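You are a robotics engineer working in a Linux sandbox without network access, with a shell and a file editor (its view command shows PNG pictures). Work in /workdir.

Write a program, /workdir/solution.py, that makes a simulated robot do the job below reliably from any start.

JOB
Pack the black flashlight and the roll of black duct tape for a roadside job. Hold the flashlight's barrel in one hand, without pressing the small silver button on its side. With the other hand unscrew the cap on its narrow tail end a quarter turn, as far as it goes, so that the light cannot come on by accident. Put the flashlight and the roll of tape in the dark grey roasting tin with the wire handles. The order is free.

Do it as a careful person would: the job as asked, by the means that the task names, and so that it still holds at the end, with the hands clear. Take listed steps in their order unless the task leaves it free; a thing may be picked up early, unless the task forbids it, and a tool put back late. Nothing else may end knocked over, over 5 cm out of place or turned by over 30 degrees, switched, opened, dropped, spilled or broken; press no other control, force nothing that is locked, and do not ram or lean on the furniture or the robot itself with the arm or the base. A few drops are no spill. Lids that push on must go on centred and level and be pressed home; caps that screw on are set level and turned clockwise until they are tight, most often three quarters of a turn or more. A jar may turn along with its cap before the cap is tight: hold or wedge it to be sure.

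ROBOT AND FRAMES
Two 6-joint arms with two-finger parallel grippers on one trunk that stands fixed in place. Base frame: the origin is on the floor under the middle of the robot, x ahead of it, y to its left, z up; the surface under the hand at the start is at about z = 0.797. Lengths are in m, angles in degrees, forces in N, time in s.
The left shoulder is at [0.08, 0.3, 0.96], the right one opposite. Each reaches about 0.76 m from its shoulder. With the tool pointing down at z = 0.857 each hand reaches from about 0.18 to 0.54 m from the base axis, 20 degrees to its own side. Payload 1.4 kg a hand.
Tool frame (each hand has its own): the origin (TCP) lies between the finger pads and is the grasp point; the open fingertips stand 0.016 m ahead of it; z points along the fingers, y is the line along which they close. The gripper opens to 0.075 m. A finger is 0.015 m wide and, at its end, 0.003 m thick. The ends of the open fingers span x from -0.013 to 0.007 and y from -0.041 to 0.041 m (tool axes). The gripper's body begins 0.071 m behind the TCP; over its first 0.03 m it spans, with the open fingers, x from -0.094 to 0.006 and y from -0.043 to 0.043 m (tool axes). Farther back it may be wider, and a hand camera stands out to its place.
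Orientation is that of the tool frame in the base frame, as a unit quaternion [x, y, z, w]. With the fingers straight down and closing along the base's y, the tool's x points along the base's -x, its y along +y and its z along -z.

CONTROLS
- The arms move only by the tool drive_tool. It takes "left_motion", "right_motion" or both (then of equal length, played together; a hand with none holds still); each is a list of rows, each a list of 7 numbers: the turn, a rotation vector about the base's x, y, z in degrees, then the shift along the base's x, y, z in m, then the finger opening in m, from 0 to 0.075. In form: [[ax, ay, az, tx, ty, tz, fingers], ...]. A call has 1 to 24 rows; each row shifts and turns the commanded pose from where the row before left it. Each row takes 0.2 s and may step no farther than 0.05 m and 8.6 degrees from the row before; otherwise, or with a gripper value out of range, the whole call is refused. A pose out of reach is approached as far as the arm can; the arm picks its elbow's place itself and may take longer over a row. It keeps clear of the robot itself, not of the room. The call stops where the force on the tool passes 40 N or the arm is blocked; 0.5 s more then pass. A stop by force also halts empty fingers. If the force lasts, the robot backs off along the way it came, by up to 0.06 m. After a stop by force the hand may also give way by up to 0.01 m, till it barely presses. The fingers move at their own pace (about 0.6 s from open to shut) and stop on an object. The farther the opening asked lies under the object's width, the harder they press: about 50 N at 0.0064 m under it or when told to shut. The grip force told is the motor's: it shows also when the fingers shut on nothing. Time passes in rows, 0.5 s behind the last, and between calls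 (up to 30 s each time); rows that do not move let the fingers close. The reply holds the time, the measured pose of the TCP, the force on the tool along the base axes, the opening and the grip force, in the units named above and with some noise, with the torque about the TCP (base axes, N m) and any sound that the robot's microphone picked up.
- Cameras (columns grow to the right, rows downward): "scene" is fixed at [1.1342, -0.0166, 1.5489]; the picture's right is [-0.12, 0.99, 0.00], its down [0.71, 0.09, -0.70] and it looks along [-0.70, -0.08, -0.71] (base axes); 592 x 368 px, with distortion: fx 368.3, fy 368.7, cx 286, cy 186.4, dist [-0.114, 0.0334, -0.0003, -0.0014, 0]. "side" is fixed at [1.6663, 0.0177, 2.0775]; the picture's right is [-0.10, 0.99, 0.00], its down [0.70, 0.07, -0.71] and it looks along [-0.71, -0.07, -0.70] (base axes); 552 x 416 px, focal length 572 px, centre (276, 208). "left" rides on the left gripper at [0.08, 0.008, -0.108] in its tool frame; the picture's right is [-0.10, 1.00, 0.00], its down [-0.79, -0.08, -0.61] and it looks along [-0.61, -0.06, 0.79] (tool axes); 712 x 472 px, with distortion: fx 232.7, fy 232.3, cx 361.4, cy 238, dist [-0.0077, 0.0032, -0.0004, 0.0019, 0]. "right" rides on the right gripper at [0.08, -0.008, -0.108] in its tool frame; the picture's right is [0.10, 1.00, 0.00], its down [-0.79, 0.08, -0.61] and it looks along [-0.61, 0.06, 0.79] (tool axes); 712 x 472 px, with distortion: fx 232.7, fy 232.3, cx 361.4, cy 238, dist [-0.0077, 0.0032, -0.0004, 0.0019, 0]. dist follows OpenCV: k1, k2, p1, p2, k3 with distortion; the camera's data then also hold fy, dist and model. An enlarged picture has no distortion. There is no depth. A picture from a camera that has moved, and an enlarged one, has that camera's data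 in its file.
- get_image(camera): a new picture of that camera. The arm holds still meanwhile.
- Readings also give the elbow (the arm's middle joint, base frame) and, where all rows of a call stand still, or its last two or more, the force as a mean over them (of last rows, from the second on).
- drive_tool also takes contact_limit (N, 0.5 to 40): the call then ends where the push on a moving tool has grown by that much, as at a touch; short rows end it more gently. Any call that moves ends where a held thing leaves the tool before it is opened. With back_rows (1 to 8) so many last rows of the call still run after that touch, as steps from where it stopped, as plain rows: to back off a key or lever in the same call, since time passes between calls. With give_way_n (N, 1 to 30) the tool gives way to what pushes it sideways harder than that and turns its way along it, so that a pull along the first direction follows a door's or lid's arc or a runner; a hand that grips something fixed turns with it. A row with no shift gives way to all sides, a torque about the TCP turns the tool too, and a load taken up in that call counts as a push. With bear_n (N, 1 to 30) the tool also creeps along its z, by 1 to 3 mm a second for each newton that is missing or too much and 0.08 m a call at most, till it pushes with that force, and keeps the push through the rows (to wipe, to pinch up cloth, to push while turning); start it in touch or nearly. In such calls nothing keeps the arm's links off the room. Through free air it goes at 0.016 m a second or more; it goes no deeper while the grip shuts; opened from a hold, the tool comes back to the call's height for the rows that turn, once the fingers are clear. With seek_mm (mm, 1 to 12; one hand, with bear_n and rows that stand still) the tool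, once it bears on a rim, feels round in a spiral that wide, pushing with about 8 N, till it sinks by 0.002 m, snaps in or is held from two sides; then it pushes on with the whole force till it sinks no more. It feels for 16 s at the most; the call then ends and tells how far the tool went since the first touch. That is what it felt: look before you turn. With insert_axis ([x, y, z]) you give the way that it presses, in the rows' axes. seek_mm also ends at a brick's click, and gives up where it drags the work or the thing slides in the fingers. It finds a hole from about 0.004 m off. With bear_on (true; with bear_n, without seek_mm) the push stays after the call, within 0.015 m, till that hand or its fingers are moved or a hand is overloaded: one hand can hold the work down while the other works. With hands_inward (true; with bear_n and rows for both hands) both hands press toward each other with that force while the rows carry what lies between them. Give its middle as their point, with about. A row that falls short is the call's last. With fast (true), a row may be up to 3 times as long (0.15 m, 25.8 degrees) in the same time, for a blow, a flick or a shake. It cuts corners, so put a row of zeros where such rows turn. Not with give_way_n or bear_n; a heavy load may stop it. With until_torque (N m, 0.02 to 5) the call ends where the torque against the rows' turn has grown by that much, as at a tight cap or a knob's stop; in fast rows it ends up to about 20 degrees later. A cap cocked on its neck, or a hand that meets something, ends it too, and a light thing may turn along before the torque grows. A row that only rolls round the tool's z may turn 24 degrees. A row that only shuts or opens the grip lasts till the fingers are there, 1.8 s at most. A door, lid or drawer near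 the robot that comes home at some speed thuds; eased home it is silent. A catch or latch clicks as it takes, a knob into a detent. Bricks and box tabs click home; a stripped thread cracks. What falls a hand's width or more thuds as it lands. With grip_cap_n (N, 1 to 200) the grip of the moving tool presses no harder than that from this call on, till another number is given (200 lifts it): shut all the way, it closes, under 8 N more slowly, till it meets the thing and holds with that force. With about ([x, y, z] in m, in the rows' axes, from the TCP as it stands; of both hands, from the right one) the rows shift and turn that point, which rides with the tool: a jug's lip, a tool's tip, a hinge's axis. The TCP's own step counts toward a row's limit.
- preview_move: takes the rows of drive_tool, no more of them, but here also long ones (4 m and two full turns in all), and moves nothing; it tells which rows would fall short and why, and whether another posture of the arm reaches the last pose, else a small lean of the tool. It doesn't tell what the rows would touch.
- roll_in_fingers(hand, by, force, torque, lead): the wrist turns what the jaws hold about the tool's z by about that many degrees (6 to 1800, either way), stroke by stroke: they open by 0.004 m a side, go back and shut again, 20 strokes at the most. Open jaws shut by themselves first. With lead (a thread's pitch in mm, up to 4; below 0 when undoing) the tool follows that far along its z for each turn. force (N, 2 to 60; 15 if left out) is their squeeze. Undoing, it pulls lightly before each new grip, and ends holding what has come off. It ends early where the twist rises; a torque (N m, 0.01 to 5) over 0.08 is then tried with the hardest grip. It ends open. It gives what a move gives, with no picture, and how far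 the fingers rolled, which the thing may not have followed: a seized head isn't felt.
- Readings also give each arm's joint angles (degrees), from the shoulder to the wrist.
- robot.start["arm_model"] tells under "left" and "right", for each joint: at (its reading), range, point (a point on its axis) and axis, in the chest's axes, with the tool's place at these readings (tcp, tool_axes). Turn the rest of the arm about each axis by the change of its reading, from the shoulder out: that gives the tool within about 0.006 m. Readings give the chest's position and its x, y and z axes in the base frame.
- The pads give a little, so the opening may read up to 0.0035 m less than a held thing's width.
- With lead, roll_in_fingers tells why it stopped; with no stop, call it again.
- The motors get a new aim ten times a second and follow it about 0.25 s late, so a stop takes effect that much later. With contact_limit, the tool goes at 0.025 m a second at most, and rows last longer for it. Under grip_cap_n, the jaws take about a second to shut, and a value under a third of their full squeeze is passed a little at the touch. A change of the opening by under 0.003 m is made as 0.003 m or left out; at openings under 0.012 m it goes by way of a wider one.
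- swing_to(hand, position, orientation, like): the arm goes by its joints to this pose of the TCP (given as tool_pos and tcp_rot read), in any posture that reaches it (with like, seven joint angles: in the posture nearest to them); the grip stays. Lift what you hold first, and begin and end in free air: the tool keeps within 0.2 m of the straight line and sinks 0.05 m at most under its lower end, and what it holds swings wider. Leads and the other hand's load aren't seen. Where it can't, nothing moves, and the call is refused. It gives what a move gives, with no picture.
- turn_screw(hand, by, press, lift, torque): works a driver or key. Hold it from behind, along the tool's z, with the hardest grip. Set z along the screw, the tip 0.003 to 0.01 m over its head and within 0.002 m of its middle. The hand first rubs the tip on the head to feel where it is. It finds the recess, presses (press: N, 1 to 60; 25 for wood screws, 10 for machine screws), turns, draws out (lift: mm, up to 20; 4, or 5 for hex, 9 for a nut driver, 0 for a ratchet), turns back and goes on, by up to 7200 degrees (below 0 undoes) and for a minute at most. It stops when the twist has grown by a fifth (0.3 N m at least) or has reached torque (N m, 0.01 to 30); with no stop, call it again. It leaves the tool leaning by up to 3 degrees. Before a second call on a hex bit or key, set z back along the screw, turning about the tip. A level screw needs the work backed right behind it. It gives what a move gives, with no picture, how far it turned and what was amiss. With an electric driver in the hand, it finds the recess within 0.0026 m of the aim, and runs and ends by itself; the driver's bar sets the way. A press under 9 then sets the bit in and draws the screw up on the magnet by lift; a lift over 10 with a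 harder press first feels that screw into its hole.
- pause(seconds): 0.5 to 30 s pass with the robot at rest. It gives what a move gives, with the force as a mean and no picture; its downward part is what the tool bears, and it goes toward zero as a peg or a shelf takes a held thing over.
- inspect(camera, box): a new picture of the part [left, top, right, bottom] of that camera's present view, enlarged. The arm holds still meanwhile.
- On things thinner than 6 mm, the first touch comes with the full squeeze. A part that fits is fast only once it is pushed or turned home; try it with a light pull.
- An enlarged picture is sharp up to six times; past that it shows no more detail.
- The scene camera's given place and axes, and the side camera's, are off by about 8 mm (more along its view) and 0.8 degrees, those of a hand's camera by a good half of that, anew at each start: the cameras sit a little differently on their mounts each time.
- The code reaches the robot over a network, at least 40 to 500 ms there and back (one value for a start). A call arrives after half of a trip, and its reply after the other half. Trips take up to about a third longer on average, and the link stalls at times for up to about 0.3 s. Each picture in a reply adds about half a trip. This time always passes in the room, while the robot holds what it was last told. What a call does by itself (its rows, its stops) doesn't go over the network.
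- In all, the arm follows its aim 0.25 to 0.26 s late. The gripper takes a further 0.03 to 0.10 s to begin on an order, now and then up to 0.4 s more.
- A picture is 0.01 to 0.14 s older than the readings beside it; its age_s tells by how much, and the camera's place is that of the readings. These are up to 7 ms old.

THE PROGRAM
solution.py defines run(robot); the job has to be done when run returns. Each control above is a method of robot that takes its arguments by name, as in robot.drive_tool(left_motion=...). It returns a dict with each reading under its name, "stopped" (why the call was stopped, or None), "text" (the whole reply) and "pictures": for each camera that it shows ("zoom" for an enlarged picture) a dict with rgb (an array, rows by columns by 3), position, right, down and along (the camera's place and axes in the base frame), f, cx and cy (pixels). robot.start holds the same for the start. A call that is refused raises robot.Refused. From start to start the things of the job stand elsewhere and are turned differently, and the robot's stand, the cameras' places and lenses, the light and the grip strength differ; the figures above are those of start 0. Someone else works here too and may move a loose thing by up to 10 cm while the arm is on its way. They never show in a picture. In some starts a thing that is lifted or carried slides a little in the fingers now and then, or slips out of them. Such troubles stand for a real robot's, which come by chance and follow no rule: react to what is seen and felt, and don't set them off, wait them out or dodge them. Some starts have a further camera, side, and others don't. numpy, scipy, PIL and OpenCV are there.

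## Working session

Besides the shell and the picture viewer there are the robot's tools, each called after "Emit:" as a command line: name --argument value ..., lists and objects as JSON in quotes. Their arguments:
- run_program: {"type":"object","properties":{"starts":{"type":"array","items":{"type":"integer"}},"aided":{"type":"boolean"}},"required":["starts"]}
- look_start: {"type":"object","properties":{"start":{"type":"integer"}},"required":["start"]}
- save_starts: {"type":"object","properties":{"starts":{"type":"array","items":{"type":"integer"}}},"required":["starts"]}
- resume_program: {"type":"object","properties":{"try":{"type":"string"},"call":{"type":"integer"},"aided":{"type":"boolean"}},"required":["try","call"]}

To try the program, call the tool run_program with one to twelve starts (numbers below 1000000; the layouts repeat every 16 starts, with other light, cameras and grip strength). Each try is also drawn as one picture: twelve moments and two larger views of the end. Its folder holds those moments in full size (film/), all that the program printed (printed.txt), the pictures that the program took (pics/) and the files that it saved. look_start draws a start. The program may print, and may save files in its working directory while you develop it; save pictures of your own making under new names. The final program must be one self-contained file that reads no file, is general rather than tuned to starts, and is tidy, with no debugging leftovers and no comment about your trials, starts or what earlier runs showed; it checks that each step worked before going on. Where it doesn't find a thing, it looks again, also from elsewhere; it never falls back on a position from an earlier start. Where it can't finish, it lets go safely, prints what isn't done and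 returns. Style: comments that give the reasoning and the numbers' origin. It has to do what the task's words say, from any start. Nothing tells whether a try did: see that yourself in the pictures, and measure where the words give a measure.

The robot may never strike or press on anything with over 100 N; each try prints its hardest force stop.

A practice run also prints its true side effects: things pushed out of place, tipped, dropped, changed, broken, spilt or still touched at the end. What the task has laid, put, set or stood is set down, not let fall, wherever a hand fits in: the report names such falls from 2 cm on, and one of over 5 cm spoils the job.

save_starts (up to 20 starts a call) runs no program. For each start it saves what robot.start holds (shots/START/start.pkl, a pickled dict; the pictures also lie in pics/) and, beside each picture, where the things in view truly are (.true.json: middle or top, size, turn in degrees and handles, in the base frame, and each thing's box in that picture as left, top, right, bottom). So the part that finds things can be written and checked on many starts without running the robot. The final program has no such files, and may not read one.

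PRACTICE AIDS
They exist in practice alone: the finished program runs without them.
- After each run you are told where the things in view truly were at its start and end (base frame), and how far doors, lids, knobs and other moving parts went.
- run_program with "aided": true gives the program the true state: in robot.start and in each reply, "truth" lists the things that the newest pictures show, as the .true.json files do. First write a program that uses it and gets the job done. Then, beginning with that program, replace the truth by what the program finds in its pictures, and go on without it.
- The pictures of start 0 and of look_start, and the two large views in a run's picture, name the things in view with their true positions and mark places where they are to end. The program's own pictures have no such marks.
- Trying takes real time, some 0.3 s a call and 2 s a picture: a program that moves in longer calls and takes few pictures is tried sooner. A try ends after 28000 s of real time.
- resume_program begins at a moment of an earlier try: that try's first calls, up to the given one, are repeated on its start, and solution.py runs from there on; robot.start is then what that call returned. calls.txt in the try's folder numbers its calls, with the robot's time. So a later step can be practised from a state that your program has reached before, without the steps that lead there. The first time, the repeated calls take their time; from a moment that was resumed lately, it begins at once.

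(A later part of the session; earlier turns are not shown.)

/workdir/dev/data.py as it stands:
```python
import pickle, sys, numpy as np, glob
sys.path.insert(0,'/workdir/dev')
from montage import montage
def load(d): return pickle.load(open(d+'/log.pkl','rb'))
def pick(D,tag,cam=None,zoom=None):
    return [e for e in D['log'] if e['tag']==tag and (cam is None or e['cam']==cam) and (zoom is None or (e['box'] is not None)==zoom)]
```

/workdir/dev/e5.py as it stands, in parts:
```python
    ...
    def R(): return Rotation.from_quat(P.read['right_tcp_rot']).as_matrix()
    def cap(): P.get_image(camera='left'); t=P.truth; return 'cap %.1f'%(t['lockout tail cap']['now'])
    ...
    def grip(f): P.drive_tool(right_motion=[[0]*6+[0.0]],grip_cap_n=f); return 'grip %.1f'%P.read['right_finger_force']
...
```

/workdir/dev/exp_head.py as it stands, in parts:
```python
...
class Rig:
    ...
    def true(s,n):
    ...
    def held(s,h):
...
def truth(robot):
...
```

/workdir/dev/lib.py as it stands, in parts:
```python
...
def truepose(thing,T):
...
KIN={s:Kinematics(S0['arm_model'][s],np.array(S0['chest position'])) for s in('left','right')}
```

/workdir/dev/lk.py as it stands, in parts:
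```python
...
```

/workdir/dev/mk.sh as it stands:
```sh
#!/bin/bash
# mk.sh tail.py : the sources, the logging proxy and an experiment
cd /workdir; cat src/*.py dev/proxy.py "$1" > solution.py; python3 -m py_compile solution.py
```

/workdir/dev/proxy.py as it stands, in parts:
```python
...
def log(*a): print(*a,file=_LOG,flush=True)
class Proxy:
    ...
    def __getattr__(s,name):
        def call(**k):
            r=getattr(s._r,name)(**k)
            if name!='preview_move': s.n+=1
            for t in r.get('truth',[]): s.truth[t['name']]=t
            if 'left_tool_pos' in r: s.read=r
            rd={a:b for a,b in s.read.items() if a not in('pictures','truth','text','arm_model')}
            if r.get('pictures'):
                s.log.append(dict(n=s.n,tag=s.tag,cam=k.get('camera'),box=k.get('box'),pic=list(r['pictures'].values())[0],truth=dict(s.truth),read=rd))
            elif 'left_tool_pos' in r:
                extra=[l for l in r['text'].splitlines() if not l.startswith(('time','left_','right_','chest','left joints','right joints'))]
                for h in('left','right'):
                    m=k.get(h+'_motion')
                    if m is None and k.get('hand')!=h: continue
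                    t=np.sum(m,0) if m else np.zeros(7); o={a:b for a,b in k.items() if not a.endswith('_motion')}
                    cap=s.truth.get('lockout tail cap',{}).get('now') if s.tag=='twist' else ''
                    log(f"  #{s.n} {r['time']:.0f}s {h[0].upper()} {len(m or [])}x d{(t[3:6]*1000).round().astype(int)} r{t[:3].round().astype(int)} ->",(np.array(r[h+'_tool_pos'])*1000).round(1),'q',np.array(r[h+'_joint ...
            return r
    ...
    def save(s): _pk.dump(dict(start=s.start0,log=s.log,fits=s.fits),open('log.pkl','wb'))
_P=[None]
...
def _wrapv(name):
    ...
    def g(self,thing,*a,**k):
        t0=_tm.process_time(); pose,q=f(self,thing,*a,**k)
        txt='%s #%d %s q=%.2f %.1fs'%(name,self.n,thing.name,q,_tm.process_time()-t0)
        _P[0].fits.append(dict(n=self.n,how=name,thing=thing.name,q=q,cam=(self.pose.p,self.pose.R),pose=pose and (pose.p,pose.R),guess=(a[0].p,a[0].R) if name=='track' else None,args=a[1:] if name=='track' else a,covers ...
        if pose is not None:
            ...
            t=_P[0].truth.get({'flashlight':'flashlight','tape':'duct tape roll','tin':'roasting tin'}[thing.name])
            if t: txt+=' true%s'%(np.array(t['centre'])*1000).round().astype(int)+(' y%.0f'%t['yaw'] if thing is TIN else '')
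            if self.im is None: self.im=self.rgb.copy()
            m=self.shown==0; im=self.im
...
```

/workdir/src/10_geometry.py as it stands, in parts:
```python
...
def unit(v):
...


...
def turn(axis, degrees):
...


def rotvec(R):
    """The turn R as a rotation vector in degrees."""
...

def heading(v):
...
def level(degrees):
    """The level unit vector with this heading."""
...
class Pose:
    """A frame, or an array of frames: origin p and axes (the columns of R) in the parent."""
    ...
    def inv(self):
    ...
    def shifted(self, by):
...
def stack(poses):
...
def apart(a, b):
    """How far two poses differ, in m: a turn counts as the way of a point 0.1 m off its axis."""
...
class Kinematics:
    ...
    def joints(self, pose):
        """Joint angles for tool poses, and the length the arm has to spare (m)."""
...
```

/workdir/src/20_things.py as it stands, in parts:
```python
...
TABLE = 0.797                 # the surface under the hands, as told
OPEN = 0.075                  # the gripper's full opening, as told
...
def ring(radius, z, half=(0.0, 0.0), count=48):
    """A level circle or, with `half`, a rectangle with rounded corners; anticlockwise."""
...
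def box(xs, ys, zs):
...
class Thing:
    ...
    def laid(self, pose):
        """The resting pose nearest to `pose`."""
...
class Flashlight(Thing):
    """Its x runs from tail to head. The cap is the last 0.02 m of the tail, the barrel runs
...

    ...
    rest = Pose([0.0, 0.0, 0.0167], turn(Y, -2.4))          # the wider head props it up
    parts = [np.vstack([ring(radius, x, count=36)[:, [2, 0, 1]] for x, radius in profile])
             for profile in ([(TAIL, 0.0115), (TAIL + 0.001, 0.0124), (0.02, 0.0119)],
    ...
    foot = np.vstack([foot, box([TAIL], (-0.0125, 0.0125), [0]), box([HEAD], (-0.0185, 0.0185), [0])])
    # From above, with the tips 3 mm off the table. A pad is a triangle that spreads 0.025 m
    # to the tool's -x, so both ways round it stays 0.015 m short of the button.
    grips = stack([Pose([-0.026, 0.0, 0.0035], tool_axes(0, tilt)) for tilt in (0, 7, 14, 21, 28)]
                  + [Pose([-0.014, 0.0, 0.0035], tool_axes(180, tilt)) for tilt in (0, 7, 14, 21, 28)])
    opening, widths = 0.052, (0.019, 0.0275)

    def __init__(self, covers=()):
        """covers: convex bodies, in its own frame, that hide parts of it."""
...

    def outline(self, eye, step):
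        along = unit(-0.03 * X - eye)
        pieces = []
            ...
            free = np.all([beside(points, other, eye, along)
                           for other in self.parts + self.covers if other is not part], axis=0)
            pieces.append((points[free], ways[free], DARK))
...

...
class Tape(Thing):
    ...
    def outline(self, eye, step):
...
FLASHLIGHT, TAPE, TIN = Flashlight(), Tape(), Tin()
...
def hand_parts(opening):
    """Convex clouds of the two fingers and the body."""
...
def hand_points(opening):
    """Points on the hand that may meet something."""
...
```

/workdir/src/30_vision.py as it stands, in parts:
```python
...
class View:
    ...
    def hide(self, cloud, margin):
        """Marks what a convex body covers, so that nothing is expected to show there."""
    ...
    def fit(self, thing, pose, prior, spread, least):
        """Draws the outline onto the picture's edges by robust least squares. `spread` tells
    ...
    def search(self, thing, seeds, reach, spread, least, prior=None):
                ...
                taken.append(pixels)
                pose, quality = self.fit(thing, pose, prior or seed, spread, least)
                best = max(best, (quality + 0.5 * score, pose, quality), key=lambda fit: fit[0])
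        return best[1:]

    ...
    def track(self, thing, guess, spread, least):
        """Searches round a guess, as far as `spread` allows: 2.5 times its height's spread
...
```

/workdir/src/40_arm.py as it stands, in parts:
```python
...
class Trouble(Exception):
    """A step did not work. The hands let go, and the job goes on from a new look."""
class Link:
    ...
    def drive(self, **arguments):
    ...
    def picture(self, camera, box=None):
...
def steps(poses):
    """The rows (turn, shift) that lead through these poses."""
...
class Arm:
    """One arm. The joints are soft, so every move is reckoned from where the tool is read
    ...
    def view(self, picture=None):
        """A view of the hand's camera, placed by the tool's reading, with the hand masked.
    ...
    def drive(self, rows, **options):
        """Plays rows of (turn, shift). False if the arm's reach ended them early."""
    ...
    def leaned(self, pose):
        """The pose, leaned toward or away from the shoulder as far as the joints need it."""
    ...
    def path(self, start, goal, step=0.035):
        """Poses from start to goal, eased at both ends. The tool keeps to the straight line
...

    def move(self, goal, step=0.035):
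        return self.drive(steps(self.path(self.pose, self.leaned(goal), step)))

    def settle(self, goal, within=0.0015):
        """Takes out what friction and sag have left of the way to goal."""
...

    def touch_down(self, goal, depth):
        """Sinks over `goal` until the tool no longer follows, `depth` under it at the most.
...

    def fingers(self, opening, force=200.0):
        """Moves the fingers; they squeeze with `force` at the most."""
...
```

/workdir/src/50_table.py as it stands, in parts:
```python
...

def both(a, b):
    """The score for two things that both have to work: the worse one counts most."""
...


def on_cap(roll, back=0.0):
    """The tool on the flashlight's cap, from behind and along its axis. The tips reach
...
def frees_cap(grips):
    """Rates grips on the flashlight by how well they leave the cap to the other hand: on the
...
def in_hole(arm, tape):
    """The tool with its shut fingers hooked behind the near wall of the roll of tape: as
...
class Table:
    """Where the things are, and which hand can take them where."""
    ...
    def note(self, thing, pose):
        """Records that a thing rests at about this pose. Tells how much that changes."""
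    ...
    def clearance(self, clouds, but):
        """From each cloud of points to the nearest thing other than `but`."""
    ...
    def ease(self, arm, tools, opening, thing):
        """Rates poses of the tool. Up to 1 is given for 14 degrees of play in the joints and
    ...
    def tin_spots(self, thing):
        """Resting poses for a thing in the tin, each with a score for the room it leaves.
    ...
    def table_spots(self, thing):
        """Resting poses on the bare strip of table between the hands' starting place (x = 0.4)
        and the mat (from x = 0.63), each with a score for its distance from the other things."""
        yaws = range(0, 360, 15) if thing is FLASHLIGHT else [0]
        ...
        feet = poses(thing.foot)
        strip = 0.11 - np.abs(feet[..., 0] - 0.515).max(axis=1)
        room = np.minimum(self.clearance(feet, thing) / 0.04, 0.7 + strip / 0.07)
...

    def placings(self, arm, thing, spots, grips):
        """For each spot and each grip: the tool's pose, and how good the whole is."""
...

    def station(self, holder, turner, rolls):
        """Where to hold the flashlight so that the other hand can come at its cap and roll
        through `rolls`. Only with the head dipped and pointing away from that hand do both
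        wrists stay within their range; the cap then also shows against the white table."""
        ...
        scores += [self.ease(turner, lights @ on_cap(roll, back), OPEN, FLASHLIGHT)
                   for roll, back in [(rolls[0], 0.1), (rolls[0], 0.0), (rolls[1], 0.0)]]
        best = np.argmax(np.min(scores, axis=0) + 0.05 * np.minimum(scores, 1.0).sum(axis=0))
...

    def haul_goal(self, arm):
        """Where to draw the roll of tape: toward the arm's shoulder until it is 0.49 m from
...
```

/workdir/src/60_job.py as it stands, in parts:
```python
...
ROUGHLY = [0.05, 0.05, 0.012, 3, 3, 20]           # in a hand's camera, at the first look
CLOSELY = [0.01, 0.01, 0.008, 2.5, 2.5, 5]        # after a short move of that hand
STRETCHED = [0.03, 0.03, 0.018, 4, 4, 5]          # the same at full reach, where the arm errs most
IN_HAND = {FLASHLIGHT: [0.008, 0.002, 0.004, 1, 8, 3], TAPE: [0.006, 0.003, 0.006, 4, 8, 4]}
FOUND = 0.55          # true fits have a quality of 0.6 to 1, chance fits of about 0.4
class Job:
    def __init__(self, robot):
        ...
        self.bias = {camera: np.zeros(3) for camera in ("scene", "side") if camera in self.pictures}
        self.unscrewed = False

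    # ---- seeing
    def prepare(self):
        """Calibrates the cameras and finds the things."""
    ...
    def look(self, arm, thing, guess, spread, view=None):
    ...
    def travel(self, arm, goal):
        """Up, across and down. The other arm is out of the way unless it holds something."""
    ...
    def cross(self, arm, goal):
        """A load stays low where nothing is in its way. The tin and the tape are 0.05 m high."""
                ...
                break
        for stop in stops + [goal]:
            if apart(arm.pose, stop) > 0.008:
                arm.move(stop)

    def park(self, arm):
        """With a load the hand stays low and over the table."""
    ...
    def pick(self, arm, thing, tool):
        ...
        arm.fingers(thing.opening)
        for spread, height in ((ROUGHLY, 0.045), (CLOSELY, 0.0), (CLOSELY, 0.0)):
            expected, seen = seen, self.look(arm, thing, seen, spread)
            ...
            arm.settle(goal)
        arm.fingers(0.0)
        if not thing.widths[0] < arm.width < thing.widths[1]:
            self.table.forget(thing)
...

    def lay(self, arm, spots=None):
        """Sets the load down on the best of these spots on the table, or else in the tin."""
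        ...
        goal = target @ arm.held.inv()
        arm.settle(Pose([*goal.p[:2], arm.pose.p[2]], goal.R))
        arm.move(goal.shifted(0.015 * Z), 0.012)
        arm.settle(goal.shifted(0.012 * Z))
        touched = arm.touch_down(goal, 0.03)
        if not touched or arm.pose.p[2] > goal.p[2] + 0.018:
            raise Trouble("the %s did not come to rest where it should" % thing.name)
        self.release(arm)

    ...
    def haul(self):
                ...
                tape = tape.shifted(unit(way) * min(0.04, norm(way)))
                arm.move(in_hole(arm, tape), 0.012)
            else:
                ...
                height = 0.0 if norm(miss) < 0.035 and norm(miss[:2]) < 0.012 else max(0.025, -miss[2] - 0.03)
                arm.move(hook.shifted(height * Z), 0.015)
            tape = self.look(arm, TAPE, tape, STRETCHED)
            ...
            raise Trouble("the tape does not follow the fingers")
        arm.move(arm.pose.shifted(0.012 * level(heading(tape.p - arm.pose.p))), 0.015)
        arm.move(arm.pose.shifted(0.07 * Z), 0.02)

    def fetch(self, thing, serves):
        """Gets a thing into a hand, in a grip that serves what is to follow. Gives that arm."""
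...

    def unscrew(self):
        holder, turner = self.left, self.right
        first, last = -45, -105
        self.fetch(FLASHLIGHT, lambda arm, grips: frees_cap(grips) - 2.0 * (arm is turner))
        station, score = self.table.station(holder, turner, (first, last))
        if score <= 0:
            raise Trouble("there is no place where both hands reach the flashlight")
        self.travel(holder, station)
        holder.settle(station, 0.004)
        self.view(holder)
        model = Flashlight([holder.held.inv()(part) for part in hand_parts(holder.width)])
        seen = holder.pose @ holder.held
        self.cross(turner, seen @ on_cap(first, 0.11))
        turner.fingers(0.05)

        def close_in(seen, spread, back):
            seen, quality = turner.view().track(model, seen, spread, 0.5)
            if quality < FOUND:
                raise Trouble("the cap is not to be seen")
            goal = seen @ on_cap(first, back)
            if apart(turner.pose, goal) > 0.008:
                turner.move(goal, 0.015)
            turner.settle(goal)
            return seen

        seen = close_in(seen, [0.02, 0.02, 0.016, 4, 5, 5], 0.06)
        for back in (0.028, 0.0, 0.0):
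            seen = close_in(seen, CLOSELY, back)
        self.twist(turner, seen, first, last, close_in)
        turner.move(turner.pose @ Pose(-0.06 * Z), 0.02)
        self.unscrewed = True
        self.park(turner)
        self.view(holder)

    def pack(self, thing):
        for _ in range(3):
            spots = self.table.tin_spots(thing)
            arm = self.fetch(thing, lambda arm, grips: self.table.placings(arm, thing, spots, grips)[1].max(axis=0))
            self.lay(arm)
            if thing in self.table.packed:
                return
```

```bash
cd /workdir && python3 - <<'E'
def sub(p,*pairs):
    s=open(p).read()
    for a,b in pairs:
        if isinstance(a,tuple): i=s.index(a[0]); j=s.index(a[1],i) if a[1] else len(s); s=s[:i]+b+s[j:]
        else: assert a in s,a; s=s.replace(a,b)
    open(p,'w').write(s)
open('/workdir/dev/sub.py','w').write('''def sub(p,*pairs):
    p='/workdir/src/'+p; s=open(p).read()
    for a,b in pairs:
        if isinstance(a,tuple): i=s.index(a[0]); j=s.index(a[1],i) if a[1] else len(s); s=s[:i]+b+s[j:]
        else: assert s.count(a)==1,(s.count(a),a); s=s.replace(a,b)
    open(p,'w').write(s)
''')
sub('src/20_things.py',('''    parts = [np.vstack([ring(radius, x, count=36)''','''    # It is glossy and mirrors the table along its edges, so it looks 0.8 mm thinner all round.
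    parts = [np.vstack([ring(radius - 0.0008, x, count=36)'''),
 ("Pose([-0.026, 0.0, 0.0035]","Pose([-0.026, 0.0, 0.001]"),("Pose([-0.014, 0.0, 0.0035]","Pose([-0.014, 0.0, 0.001]"),
 ("with the tips 3 mm off the table","with the tips down at the table"))
sub('src/30_vision.py',('''                pose, quality = self.fit(thing, pose, prior or seed, spread, least)
                best = max(best, (quality + 0.5 * score, pose, quality), key=lambda fit: fit[0])
''','''                for _ in range(2):          # from far off, one fit may end beside the edges
                    pose, quality = self.fit(thing, pose, prior or seed, spread, least)
                    best = max(best, (quality + 0.5 * score, pose, quality), key=lambda fit: fit[0])
'''))
sub('src/40_arm.py',(("    def move(self","    def settle(self"),'''    def move(self, goal, step=0.035, passes=3):
        """Friction may leave the tool 0.03 m short, so the rest of the way is asked for again."""
        goal = self.leaned(goal)
        for _ in range(passes):
            if apart(self.pose, goal) > 0.012 or passes == 1:
                self.drive(steps(self.path(self.pose, goal, step)))

'''),(("    def touch_down(self","    def fingers(self"),'''    def sink(self, goal, depth):
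        """Sinks to `depth` under the goal, keeping over it. True if something stopped the tool
        before that. The force reading is mostly friction, but the arm gives some 2 mm a newton,
        so a lag of 7 mm is a gentle touch. Higher up, where the joints may still be reversing,
        only a lag of 30 mm counts."""
        lag = 0.0
        while self.pose.p[2] > goal.p[2] - depth + 0.001:
            miss = goal.p - self.pose.p
            down, near = np.clip(-0.5 * miss[2], 0.0035, 0.012), -miss[2] < 0.008
            sideways = np.clip(0.5 * miss[:2], -0.003, 0.003) * (not near or lag < 0.003)
            self.drive([[0.0, 0.0, 0.0, *sideways, -down]])
            sunk = goal.p[2] - miss[2] - self.pose.p[2]
            lag = 0.0 if sunk > 0.7 * down else lag + down - max(sunk, 0.0)
            if lag > (0.007 if near else 0.03):
                self.drive([[0.0, 0.0, 0.0, 0.0, 0.0, min(lag, 0.04) - 0.002]])
                return True
        return False

    def roll(self, degrees, **options):
        """Rolls about the tool's z. Gives the angle made, and whether the call was stopped."""
        before, count = self.pose, int(np.ceil(abs(degrees) / 5))
        whole = self.drive([np.r_[before.R[:, 2] * degrees / count, 0.0, 0.0, 0.0]] * count, **options)
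        return rotvec(before.R.T @ self.pose.R)[2], not whole

'''))
sub('src/60_job.py',
("FLASHLIGHT: [0.008, 0.002, 0.004, 1, 8, 3]","FLASHLIGHT: [0.008, 0.002, 0.002, 1, 4, 3]"),
('''        for stop in stops + [goal]:
            if apart(arm.pose, stop) > 0.008:
                arm.move(stop)
''','''        for stop in stops + [goal]:
            arm.move(stop)
'''),
(('''        for spread, height in ((ROUGHLY, 0.045)''','''        arm.fingers(0.0)
        if not thing.widths'''),'''        for spread, height in ((ROUGHLY, 0.045), (CLOSELY, 0.014), (CLOSELY, None)):
            expected, seen = seen, self.look(arm, thing, seen, spread)
            if apart(thing.laid(seen) @ grip, thing.laid(expected) @ grip) > 0.03:
                return
            goal = seen @ grip
            if spread is ROUGHLY:
                arm.move(goal.shifted(height * Z), 0.015)
                arm.settle(goal.shifted(height * Z), 0.003)
            elif height:
                arm.sink(goal, -height)
            else:
                # The flashlight is taken with the tips on the table: that is the deepest grip.
                arm.sink(goal, 0.012 if thing is FLASHLIGHT else 0.0)
        if arm.pose.p[2] > goal.p[2] + 0.011:
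            raise Trouble("something keeps the fingers from reaching round the %s" % thing.name)
'''),
('''        arm.settle(Pose([*goal.p[:2], arm.pose.p[2]], goal.R))
        arm.move(goal.shifted(0.015 * Z), 0.012)
        arm.settle(goal.shifted(0.012 * Z))
        touched = arm.touch_down(goal, 0.03)
        if not touched or arm.pose.p[2] > goal.p[2] + 0.018:
''','''        arm.settle(Pose([*goal.p[:2], arm.pose.p[2] - 0.005], goal.R), 0.003)
        if not arm.sink(goal, 0.03) or arm.pose.p[2] > goal.p[2] + 0.018:
'''),
("arm.move(in_hole(arm, tape), 0.012)","arm.move(in_hole(arm, tape), 0.012, passes=1)"),
("arm.move(hook.shifted(height * Z), 0.015)","arm.move(hook.shifted(height * Z), 0.015, passes=1)"),
("arm.move(arm.pose.shifted(0.012 * level(heading(tape.p - arm.pose.p))), 0.015)","arm.move(arm.pose.shifted(0.012 * level(heading(tape.p - arm.pose.p))), 0.015, passes=1)"),
(("    def unscrew(self",None),'''    def unscrew(self):
        """The left hand holds the barrel, and the right one turns the cap to its stop."""
        holder, turner = self.left, self.right
        self.fetch(FLASHLIGHT, lambda arm, grips: frees_cap(grips) - 2.0 * (arm is turner))
        station, score = self.table.station(holder, turner)
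        if score <= 0:
            raise Trouble("there is no place where both hands reach the flashlight")
        self.travel(holder, station)
        holder.settle(station, 0.004)
        self.view(holder)
        shape = Flashlight([holder.held.inv()(part) for part in hand_parts(holder.width)])
        seen = holder.pose @ holder.held
        self.cross(turner, seen @ on_cap(STROKE[0], 0.11))
        self.at_cap = True
        turner.fingers(0.05)
        seen = self.close_in(shape, seen, [0.02, 0.02, 0.016, 4, 5, 5], 0.06)
        for back in (0.028, 0.0):
            seen = self.close_in(shape, seen, CLOSELY, back)
        for _ in range(4):
            seen = self.close_in(shape, seen, CLOSELY, 0.0)
            self.unscrewed = self.twist()
            if self.unscrewed:
                break
            turner.move(seen @ on_cap(STROKE[0]), passes=1)
        else:
            raise Trouble("the cap's stop was not felt")
        self.leave_cap()
        self.park(turner)
        self.view(holder)

    def close_in(self, shape, guess, spread, back):
        """Finds the flashlight in the right hand's camera, and brings that hand to `back`
        behind its grip on the cap. Gives the flashlight's pose."""
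        seen, quality = self.right.view().track(shape, guess, spread, 0.5)
        if quality < FOUND:
            raise Trouble("the right hand's camera does not show the cap")
        self.right.move(seen @ on_cap(STROKE[0], back), 0.015)
        self.right.settle(seen @ on_cap(STROKE[0], back), 0.002)
        return seen

    def twist(self):
        """One stroke on the cap. True if the cap has come to its stop.

        This cap backs off clockwise, seen from the tail; the other way it sits on its seat.
        With 0.55 of the holding hand's squeeze, the fingers slide on the cap at some 0.25 N m,
        before anything is forced or the barrel rolls. The cap runs at under 0.05 N m."""
        turner = self.right
        turner.fingers(0.0, 0.55 * self.link.reading["left_finger_force"])
        if not 0.021 < turner.width < 0.028:
            raise Trouble("the fingers did not close on the cap")
        rest, felt = STROKE[1] - STROKE[0], False
        while rest > 5 and not felt:
            angle, stopped = turner.roll(rest, until_torque=0.12)
            rest = rest - max(angle, 5) if stopped else 0
            self.rolled += angle
            felt = stopped and self.rolled > 85
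        if felt:
            turner.roll(8)          # the arm gives way by 2 degrees after a stop
        turner.fingers(0.05)
        return felt

    def leave_cap(self):
        self.at_cap = False
        self.right.fingers(0.05)
        self.right.move(self.right.pose @ Pose(-0.07 * Z), 0.02)

    def pack(self, thing):
        """Puts a thing in the tin."""
        def serves(arm, grips):
            return self.table.placings(arm, thing, self.table.tin_spots(thing), grips)[1].max(axis=0)

        self.lay(self.fetch(thing, serves))
        if thing not in self.table.packed:
            raise Trouble("the %s is not in the tin" % thing.name)
'''),
("        self.unscrewed = False\n","        self.at_cap, self.rolled, self.unscrewed = False, 0.0, False\n"))
sub('src/50_table.py',("def station(self, holder, turner, rolls):","def station(self, holder, turner):"),
 ("through `rolls`. Only","through its stroke. Only"),
 ("[(rolls[0], 0.1), (rolls[0], 0.0), (rolls[1], 0.0)]","[(STROKE[0], 0.1), (STROKE[0], 0.0), (STROKE[1], 0.0)]"),
 ("def both(a, b):",'''STROKE = (-105, -45)        # rolls on the cap: before it the hands meet, after it the wrist ends


def both(a, b):'''))
E
cat > dev/e4.py <<'E'
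def run(robot):
    P=_P[0]=Proxy(robot)
    try:
        job=Job(P); job.prepare(); job.unscrew(); job.pack(FLASHLIGHT); job.pack(TAPE)
        for arm in job.arms: job.park(arm)
    except Trouble as t: print('TROUBLE',t); log('TROUBLE',t)
    finally: P.save()
E
python3 - <<'E'
p='/workdir/dev/proxy.py'; s=open(p).read()
s=s.replace("if t: txt+=' true%s'%(np.array(t['centre'])*1000).round().astype(int)+(' y%.0f'%t['yaw'] if thing is TIN else '')","if t: txt+=' true%s'%(np.array(t['centre'])*1000).round().astype(int)+(' y%.0f'%t['yaw'] if thing is TIN else ' cap%.1f'%_P[0].truth.get('lockout tail cap',{}).get('now',-1) if thing.name=='flashlight' else ' tilt%s'%t.get('tilt',0))")
s=s.replace("""cap=s.truth.get('lockout tail cap',{}).get('now') if s.tag=='twist' else ''""","cap=''").replace("""'T',r[h+'_ft_torque'],""","")
open(p,'w').write(s)
E
dev/mk.sh dev/e4.py
```

```text
(no output)
```

Emit:
run_program --starts '[0]' --aided true

```text
start 0: the program ran to its end; ended at 78 s after 46 calls; force stops 0; side effects: flashlight is still touched; picture: runs/013_start0/film.png
truly, at the start (base frame, m): flashlight middle [0.472, 0.138, 0.814], turned 45.0 degrees; lockout tail cap middle [0.416, 0.194, 0.81], turned to 0.0 degrees (shut 0.0, open 90.0); roasting tin middle [0.485, -0.226, 0.822], turned 76.0 degrees; duct tape roll middle [0.751, 0.114, 0.824], turned -76.0 degrees; flashlight button middle [0.485, 0.125, 0.831], slid to -0.0 (shut 0.0, open 0.002); near left captive bolt middle [0.742, -0.327, 0.847], slid to -0.0 (shut 0.0, open 0.01); steel parts dish middle [0.74, 0.36, 0.818], turned -90.0 degrees; port gasket middle [0.781, -0.388, 0.869], turned -90.0 degrees; rail bolt middle [0.77, -0.447, 0.853], turned -90.0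 degrees; trim clip tool middle [0.786, -0.052, 0.813], turned -90.0 degrees; universal joint middle [0.805, -0.272, 0.807], turned 57.0 degrees; swivel drive middle [0.814, -0.286, 0.807], turned to 0.0 degrees (shut -10.0, open 115.0); sponge middle [0.71, 0.58, 0.813]; pliers handle middle [0.811, -0.216, 0.805], turned to -0.0 degrees (shut 0.0, open 22.0); hose pliers middle [0.822, -0.198, 0.805], turned -90.0 degrees; port gasket middle [0.834, -0.338, 0.869], turned -90.0 degrees
truly, at the end (base frame, m): flashlight middle [0.455, 0.08, 0.888], turned 155.0 degrees; lockout tail cap middle [0.422, 0.031, 0.943], turned to 0.0 degrees (shut 0.0, open 90.0); roasting tin middle [0.485, -0.226, 0.822], turned 76.0 degrees; duct tape roll middle [0.751, 0.114, 0.824], turned -76.0 degrees; flashlight button middle [0.466, 0.102, 0.888], slid to -0.0 (shut 0.0, open 0.002); trim clip tool middle [0.786, -0.052, 0.813], turned -90.0 degrees; steel parts dish middle [0.74, 0.36, 0.818], turned -90.0 degrees; 13 mm hex socket middle [0.857, -0.067, 0.813], turned 110.0 degrees
truly, parts that move: lockout tail cap turns from 0 (shut) to 90 (open) degrees: 0 at the start, 0 to 0 on the way, 0 at the end; flashlight button slides from 0 (shut) to 2 (open) mm: -0 at the start, -0 to -0 on the way, -0 at the end; near left captive bolt slides from 0 (shut) to 10 (open) mm: -0 at the start, -0 to -0 on the way, -0 at the end; swivel drive turns from -10 (shut) to 115 (open) degrees: 0 at the start, 0 to 0 on the way, 0 at the end; pliers handle turns from 0 (shut) to 22 (open) degrees: -0 at the start, -0 to -0 on the way, -0 at the end; near third captive bolt slides from 0 (shut) to 10 (open) mm: -0 at the start, -0 to -0 on the way, -0 at the end; near second captive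 bolt slides from 0 (shut) to 10 (open) mm: -0 at the start, -0 to -0 on the way, -0 at the end
TROUBLE the fingers did not close on the cap
```

```bash
cd /workdir && sed -n '12,$p' runs/013_start0/log.txt | cut -c1-150; python3 dev/lk.py 013_start0 4 180,0,540,380 $(ls runs/013_start0/looks | tail -4 | sed 's/.jpg//;s/^0*//')
```

```text
== pick left flashlight  #5
  #6 24s L 15x d[ 109 -395  -81] r[  0  14 -90] -> [441.5 168.6 912.9] q [ 21  38  69  71  89 -23] F [1 0 0] w 0.075 0   
  #7 25s L 1x d[ 1 -5 -9] r[ 0  0 -1] -> [441.5 163.2 905. ] q [ 22  39  69  70  89 -24] F [-4  2  0] w 0.075 0   
  #8 26s L 1x d[0 0 0] r[0 0 0] -> [443.4 161.7 904.3] q [ 22  39  69  70  89 -24] F [ 1 -1  1] w 0.052 0 {'grip_cap_n': 200.0}  
  track #9 flashlight q=0.99 0.3s p[477 131 816] h-48 off[ 16.1 -14.    1.9] rot[-0.  -1.8 -2.4] true[472 138 814] cap0.0
  #10 29s L 6x d[ 16 -11 -45] r[-1 -1 -2] -> [459.8 150.3 864.2] q [ 22  43  71  62  88 -26] F [-1  2  1] w 0.052 0   
  #11 30s L 1x d[ 0  0 -4] r[0 0 0] -> [459.5 150.  859.7] q [ 22  44  71  61  88 -26] F [ 3 -1  2] w 0.052 0   
  track #12 flashlight q=0.96 0.3s p[475 131 815] h-48 off[-1.9 -0.1 -0.8] rot[-0.  -0.7  0.1] true[472 138 814] cap0.0
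  #13 32s L 1x d[ -1   0 -12] r[0 0 0] -> [458.3 150.1 847.8] q [ 22  44  73  59  88 -26] F [0 2 1] w 0.052 0   
  #14 33s L 1x d[  0   0 -12] r[0 0 0] -> [458.6 149.9 836.5] q [ 22  45  75  57  88 -26] F [0 1 2] w 0.052 0   
  #15 34s L 1x d[ -1   0 -11] r[0 0 0] -> [458.1 150.1 824. ] q [ 23  46  76  54  88 -26] F [-2  1  1] w 0.052 0   
  track #16 flashlight q=0.91 0.3s p[473 131 815] h-48 off[-2.1 -0.3  0.3] rot[-0.1 -0.4  0. ] true[472 138 814] cap0.0
  #17 36s L 1x d[-1  0 -5] r[0 0 0] -> [457.4 149.7 819.9] q [ 23  46  77  53  88 -26] F [4 0 2] w 0.052 0   
  #18 36s L 1x d[-1  0 -4] r[0 0 0] -> [456.6 149.9 815.8] q [ 23  46  78  52  88 -26] F [0 0 2] w 0.052 0   
  #19 38s L 1x d[-1  0 -4] r[0 0 0] -> [456.6 149.9 815.3] q [ 23  46  78  52  88 -26] F [3 0 4] w 0.052 0   
  #20 38s L 1x d[ 0  0 -4] r[0 0 0] -> [456.7 149.9 815.1] q [ 23  46  78  52  88 -26] F [ 2 -1  6] w 0.0519 0   
  #21 40s L 1x d[ 0  0 -4] r[0 0 0] -> [456.7 149.9 814.8] q [ 23  46  78  52  88 -26] F [ 3 -2  7] w 0.0519 0   
  #22 41s L 1x d[0 0 8] r[0 0 0] -> [456.6 149.9 815.5] q [ 23  46  78  52  88 -26] F [2 0 3] w 0.0519 0   
  #23 42s L 1x d[0 0 0] r[0 0 0] -> [456.9 149.8 815.1] q [ 23  46  78  52  88 -26] F [-1  1  3] w 0.0241 50 {'grip_cap_n': 200.0}  
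  #24 44s L 5x d[ 0  0 41] r[0 0 0] -> [448.4 153.2 834.1] q [ 23  45  75  59  88 -26] F [ 0  1 -4] w 0.0241 50   
  #25 45s L 4x d[ 8 -3 22] r[-1 -3  0] -> [457.  149.  856.6] q [ 23  43  73  60  88 -26] F [ 6 -3 -2] w 0.0241 49   
  track #26 flashlight q=0.80 0.2s p[473 131 858] h-49 off[-0.4  0.6  1. ] rot[-0.   3.  -0.9] true[473 137 854] cap0.0
-- route flashlight 1.00 left held direct ('held', array([-24.2,  -0.5,  -0. ]), array([ 0., -2.,  0.]))
  #27 52s L 19x d[-16 -89  55] r[-33  51  96] -> [444.5  58.9 909.5] q [14 42 78 58 51 73] F [ 7  0 -2] w 0.0241 51   
  #28 52s L 1x d[-4  1 -5] r[-4  0  0] -> [440.6  59.2 905.4] q [14 41 82 54 47 73] F [ 8 -1 -3] w 0.0241 50   
  track #29 flashlight q=0.76 0.2s p[452  73 890] h50 off[0.4 0.1 0.7] rot[ 0.   0.1 -0.7] true[455  79 888] cap0.0
  #30 57s R 17x d[ 24 520  29] r[ 27 -26  47] -> [ 356.9  -44.5 1019.7] q [ 31  -6 115  25  76  43] F [-5 -3 -4] w 0.075 0   
  #31 59s R 1x d[0 0 0] r[0 0 0] -> [ 356.8  -42.5 1020.1] q [ 31  -6 114  25  76  43] F [-3 -2 -1] w 0.0499 0 {'grip_cap_n': 200.0}  
  track #32 flashlight q=0.87 0.3s p[439  78 918] h54 off[-13.2   4.3  28. ] rot[ 0.2 -3.8  2.1] true[455  79 889] cap0.0
  #33 61s R 5x d[13 27 -9] r[ 4 -1  2] -> [ 368.7  -17.6 1011.5] q [ 32  -1 114  18  74  44] F [-1 -3 -2] w 0.0499 0   
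  #34 62s R 1x d[1 1 0] r[0 0 0] -> [ 369.   -15.9 1010.7] q [ 32  -1 114  18  74  44] F [-3 -2 -1] w 0.0499 0   
  track #35 flashlight q=0.86 0.3s p[437  78 918] h53 off[-1.7 -0.1  0. ] rot[-0.1 -0.5 -0.7] true[455  79 889] cap0.0
  #36 65s R 5x d[ 13  20 -21] r[ 1 -1  0] -> [382.8   5.  992.8] q [ 34   4 114  11  74  45] F [-4 -3  0] w 0.0499 0   
  #37 66s R 1x d[-1 -1 -2] r[-1  0  0] -> [383.7   5.  992. ] q [ 34   4 114  11  75  45] F [-1 -2 -1] w 0.0499 0   
  #38 67s R 1x d[-1 -1 -2] r[0 0 0] -> [382.7   5.9 991.8] q [ 34   4 114  11  75  45] F [ 2 -1  1] w 0.0499 0   
  #39 68s R 1x d[-1 -2 -1] r[0 0 0] -> [381.8   4.1 988.9] q [ 34   4 115  11  75  45] F [3 1 2] w 0.0499 0   
  track #40 flashlight q=0.78 0.3s p[442  83 909] h49 off[ 4.9  5.7 -9.1] rot[-0.  -0.6 -3.4] true[456  80 888] cap0.0
  #41 71s R 5x d[ 14  25 -27] r[ 0 -3 -2] -> [396.5  29.7 966. ] q [ 37  10 115   2  80  48] F [-1 -2  1] w 0.0499 0   
  #42 72s R 1x d[-1 -1 -3] r[0 0 0] -> [395.6  29.3 962. ] q [ 37  10 116   1  80  48] F [2 0 2] w 0.0499 0   
  track #43 flashlight q=0.82 0.3s p[431  90 899] h36 off[-11.6   6.3  -9.3] rot[  0.   -2.2 -12.8] true[455  80 888] cap0.0
  #44 74s R 5x d[-28  14 -19] r[ 0 -9 -9] -> [368.   43.2 933.4] q [ 47   8 130 -16 100  54] F [4 2 0] w 0.0499 0   
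  #45 75s R 1x d[ 0  0 10] r[ 1 -1  0] -> [367.7  43.7 943.5] q [ 47   6 130 -17  99  54] F [ 2  3 -1] w 0.0499 0   
== twist #45
  #46 78s R 1x d[0 0 0] r[0 0 0] -> [367.4  43.9 943.4] q [ 47   6 130 -17  99  54] F [ 2  2 -1] w 0.0 28 {'grip_cap_n': 27.555000000000003}  
TROUBLE the fingers did not close on the cap
```

View /workdir/view/lk.png

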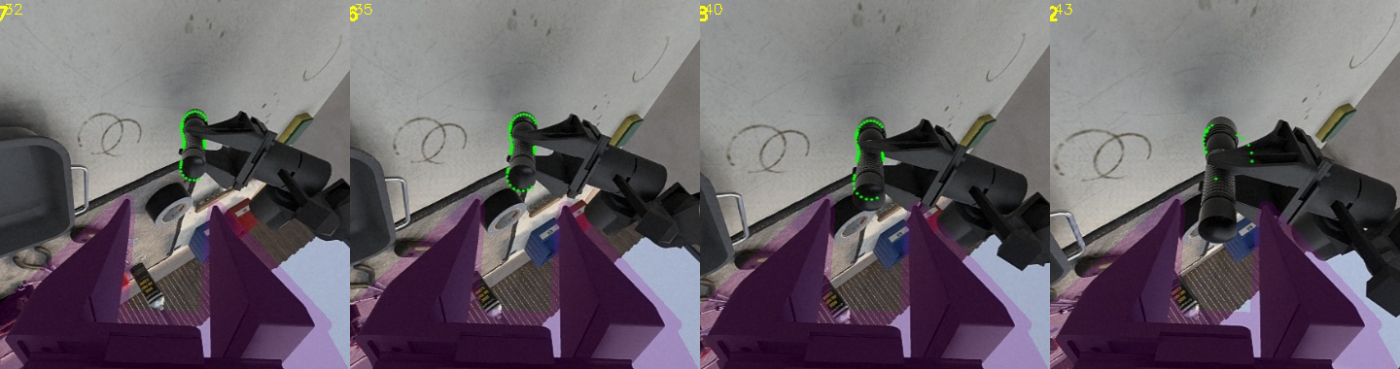

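```bash
cd /workdir && python3 - <<'E'
import sys; sys.path.insert(0,'dev')
from sub import sub
sub('20_things.py',(("    def __init__(self, covers","    def outline(self, eye, step):\n        along = unit(-0.03"),""),
 ("for other in self.parts + self.covers if","for other in self.parts if"))
sub('50_table.py',(("    def station(self","    def haul_goal"),'''    def station(self, holder, turner):
        """Where to hold the flashlight so that the other hand can come at its cap and roll
        through its stroke. Only with the head dipped and pointing away from that hand do both
        wrists stay within their range. The black cap also has to show against bare table."""
        places = box((0.42, 0.45, 0.48), (0.04, 0.1, 0.16), (0.905, 0.925, 0.945))
        axes = [turn(Z, way) @ turn(Y, dip) @ turn(X, spin)
                for way, dip, spin in box(range(30, 91, 10), (35, 42, 49, 56), range(-60, -14, 10))]
        lights = stack(Pose(place, R) @ Pose(0.025 * X) for place in places for R in axes)
        holds = lights @ holder.held.inv()
        low = holds(holder.points())[..., 2].min(axis=1)
        scores = [self.ease(holder, holds, holder.width, FLASHLIGHT), (low - TABLE) / 0.03,
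                  self.clearance(lights(FLASHLIGHT.parts[2]), FLASHLIGHT) / 0.03]
        scores += [self.ease(turner, lights @ on_cap(roll, back), OPEN, FLASHLIGHT)
                   for roll, back in [(STROKE[1], 0.1), (STROKE[1], 0.0), (STROKE[0], 0.0)]]
        tail = lights(Flashlight.TAIL * X)
        for back in (0.0, 0.08):
            ray = tail - (lights @ on_cap(STROKE[1], back) @ turner.mount).p
            behind = tail + ray * (TABLE - tail[:, 2:]) / np.minimum(ray[:, 2:], -0.01)
            room = np.minimum(self.clearance(behind[:, None], FLASHLIGHT), STRIP[1] - behind[:, 0])
            scores.append(0.45 + 0.5 * np.tanh(room / 0.05))
        best = np.argmax(np.min(scores, axis=0) + 0.05 * np.minimum(scores, 1.0).sum(axis=0))
        self.debug = np.array(scores)[:, best]
        return holds[best], np.min(scores, axis=0)[best]

'''),
('''"""Resting poses on the bare strip of table between the hands' starting place (x = 0.4)
        and the mat (from x = 0.63), each with a score for its distance from the other things."""''','''"""Resting poses on the bare strip of table, each with a score for the room round it."""'''),
("strip = 0.11 - np.abs(feet[..., 0] - 0.515).max(axis=1)","strip = np.minimum(feet[..., 0] - STRIP[0], STRIP[1] - feet[..., 0]).min(axis=1)"),
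("STROKE = (-105","STRIP = (0.405, 0.625)      # x of the bare table: from under the hands' start to the tool mat\nSTROKE = (-105"))
sub('60_job.py',(("        shape = Flashlight([","    def twist(self"),'''        seen = holder.pose @ holder.held
        self.cross(turner, seen @ on_cap(STROKE[1], 0.11))
        self.at_cap = True
        turner.fingers(0.05)
        # The two arms' readings may disagree by 0.03 m, so the first look is a wide one.
        seen, _ = turner.view().track(FLASHLIGHT, seen, [0.02, 0.02, 0.018, 4, 5, 5], 0.6)
        for back in (0.065, 0.03, 0.0):
            seen = self.find_cap(seen)
            turner.move(seen @ on_cap(STROKE[1], back), 0.015)
            turner.settle(seen @ on_cap(STROKE[1], back), 0.003)
        for _ in range(4):
            seen = self.find_cap(seen)
            turner.move(seen @ on_cap(STROKE[0]), passes=1)
            turner.settle(seen @ on_cap(STROKE[0]))
            self.unscrewed = self.twist()
            if self.unscrewed:
                break
        else:
            raise Trouble("the cap's stop was not felt")
        self.leave_cap()
        self.park(turner)
        self.view(holder)

    def find_cap(self, guess):
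        """The held flashlight's pose, as the right hand's camera shows it."""
        view = self.right.view()
        for part in hand_parts(self.left.width):
            view.hide((guess @ self.left.held.inv())(part), 0.002)
        seen, quality = view.track(FLASHLIGHT, guess, [0.008, 0.008, 0.005, 2, 3, 3], 0.45)
        if quality < FOUND or apart(seen @ on_cap(0), guess @ on_cap(0)) > 0.03:
            raise Trouble("the right hand's camera does not show the cap")
        return seen

'''))
E
cat > dev/t12.py <<'E'
from lib import *
class A:
    def __init__(s,side): s.side=side; s.kin=KIN[side]; s.width=0.024; s.load=None; s.mount=Pose([0.08,0,-0.108])
    def points(s): return np.vstack([hand_points(s.width)]+[s.held(p[::3]) for p in s.load.parts])
for s in(0,3,14,12):
  for g in(0,2):
    T={}
    for f in glob.glob(f'/workdir/shots/{s}/pics/*.true.json'): T.update({t['name']:t for t in json.load(open(f))['things']})
    L,R=A('left'),A('right'); tb=Table([L,R])
    for th in(TIN,TAPE): tb.note(th,truepose(th,T))
    L.load=FLASHLIGHT; L.held=FLASHLIGHT.grips[g].inv(); h,q=tb.station(L,R); F=h@L.held
    print(s,g,' st %.2f %s h%.0f d%.0f'%(q,h.p.round(2),heading(F.R[:,0]),-np.degrees(np.arcsin(F.R[2,0]))),tb.debug.round(2),KIN['left'].joints(h)[0].round(),KIN['right'].joints(F@on_cap(-45))[0].round())
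E
python3 dev/t12.py; cat > dev/e4.py <<'E'
_roll=Arm.roll
def roll(self,deg,**k):
    r=_roll(self,deg,**k); self.link.picture('left'); log('  rolled %.0f of %.0f'%(r[0],deg),r[1],'cap',_P[0].truth['lockout tail cap']['now'],'picture',_P[0].n); return r
Arm.roll=roll
def run(robot):
    P=_P[0]=Proxy(robot)
    try:
        job=Job(P); job.prepare(); job.unscrew(); job.pack(FLASHLIGHT); job.pack(TAPE)
        for arm in job.arms: job.park(arm)
    except Trouble as t: print('TROUBLE',t); log('TROUBLE',t)
    finally: P.save()
E
dev/mk.sh dev/e4.py
```

```text
0 0  st 0.79 [0.42 0.16 0.91] h80 d42 [0.8  1.11 8.17 0.79 0.79 0.79 0.92 0.94] [ -1.  18. 122.  23.  47.  94.] [37. 35. 86. 20. 59. 83.]
0 2  st 0.82 [0.42 0.1  0.93] h60 d49 [0.83 1.56 5.74 0.82 0.82 0.82 0.91 0.94] [ 10.  25. 101.  45.  52.  84.] [ 37.  18. 101.  22.  75.  97.]
3 0  st 0.79 [0.42 0.16 0.91] h80 d42 [0.8  1.11 5.2  0.79 0.79 0.79 0.92 0.94] [ -1.  18. 122.  23.  47.  94.] [37. 35. 86. 20. 59. 83.]
3 2  st 0.82 [0.42 0.16 0.93] h60 d49 [0.83 1.56 4.79 0.82 0.82 0.82 0.91 0.94] [  1.  26. 100.  52.  51.  72.] [ 44.  26.  90.  24.  79. 102.]
14 0  st 0.79 [0.42 0.16 0.91] h80 d42 [0.8  1.11 3.96 0.79 0.79 0.79 0.92 0.94] [ -1.  18. 122.  23.  47.  94.] [37. 35. 86. 20. 59. 83.]
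14 2  st 0.82 [0.42 0.16 0.93] h70 d49 [0.83 1.56 3.7  0.82 0.82 0.82 0.91 0.94] [  1.  19. 110.  41.  52.  85.] [40. 31. 82. 30. 71. 92.]
12 0  st 0.79 [0.42 0.16 0.91] h80 d42 [0.8  1.11 6.51 0.79 0.79 0.79 0.92 0.94] [ -1.  18. 122.  23.  47.  94.] [37. 35. 86. 20. 59. 83.]
12 2  st 0.82 [0.42 0.16 0.93] h60 d49 [0.83 1.56 6.1  0.82 0.82 0.82 0.91 0.94] [  1.  26. 100.  52.  51.  72.] [ 44.  26.  90.  24.  79. 102.]
```

Emit:
run_program --starts '[0]' --aided true

```text
start 0: the program ran to its end; ended at 348 s after 223 calls; force stops 0; side effects: none; picture: runs/014_start0/film.png
truly, at the start (base frame, m): flashlight middle [0.472, 0.138, 0.814], turned 45.0 degrees; lockout tail cap middle [0.416, 0.194, 0.81], turned to 0.0 degrees (shut 0.0, open 90.0); roasting tin middle [0.485, -0.226, 0.822], turned 76.0 degrees; duct tape roll middle [0.751, 0.114, 0.824], turned -76.0 degrees; flashlight button middle [0.485, 0.125, 0.831], slid to -0.0 (shut 0.0, open 0.002); near left captive bolt middle [0.742, -0.327, 0.847], slid to -0.0 (shut 0.0, open 0.01); steel parts dish middle [0.74, 0.36, 0.818], turned -90.0 degrees; port gasket middle [0.781, -0.388, 0.869], turned -90.0 degrees; rail bolt middle [0.77, -0.447, 0.853], turned -90.0 degrees; trim clip tool middle [0.786, -0.052, 0.813], turned -90.0 degrees; universal joint middle [0.805, -0.272, 0.807], turned 57.0 degrees; swivel drive middle [0.814, -0.286, 0.807], turned to 0.0 degrees (shut -10.0, open 115.0); sponge middle [0.71, 0.58, 0.813]; pliers handle middle [0.811, -0.216, 0.805], turned to -0.0 degrees (shut 0.0, open 22.0); hose pliers middle [0.822, -0.198, 0.805], turned -90.0 degrees; port gasket middle [0.834, -0.338, 0.869], turned -90.0 degrees
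truly, at the end (base frame, m): flashlight middle [0.48, -0.294, 0.818], turned 36.0 degrees; lockout tail cap middle [0.433, -0.229, 0.814], turned to 90.0 degrees (shut 0.0, open 90.0); roasting tin middle [0.485, -0.226, 0.822], turned 76.0 degrees; duct tape roll middle [0.52, -0.176, 0.825], turned 125.0 degrees; flashlight button middle [0.49, -0.308, 0.835], slid to -0.0 (shut 0.0, open 0.002); sponge middle [0.71, 0.58, 0.813]; near second captive bolt middle [0.734, -0.468, 0.842], slid to -0.0 (shut 0.0, open 0.01); near third captive bolt middle [0.75, -0.57, 0.842], slid to -0.0 (shut 0.0, open 0.01)
truly, parts that move: lockout tail cap turns from 0 (shut) to 90 (open) degrees: 0 at the start, 0 to 90 on the way, 90 at the end; flashlight button slides from 0 (shut) to 2 (open) mm: -0 at the start, -0 to -0 on the way, -0 at the end; near left captive bolt slides from 0 (shut) to 10 (open) mm: -0 at the start, -0 to -0 on the way, -0 at the end; swivel drive turns from -10 (shut) to 115 (open) degrees: 0 at the start, 0 to 0 on the way, 0 at the end; pliers handle turns from 0 (shut) to 22 (open) degrees: -0 at the start, -0 to -0 on the way, -0 at the end; near third captive bolt slides from 0 (shut) to 10 (open) mm: -0 at the start, -0 to -0 on the way, -0 at the end; far left captive bolt slides from 0 (shut) to 10 (open) mm: -0 at the start, -0 to -0 on the way, -0 at the end; near second captive bolt slides from 0 (shut) to 10 (open) mm: -0 at the start, -0 to -0 on the way, -0 at the end
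```

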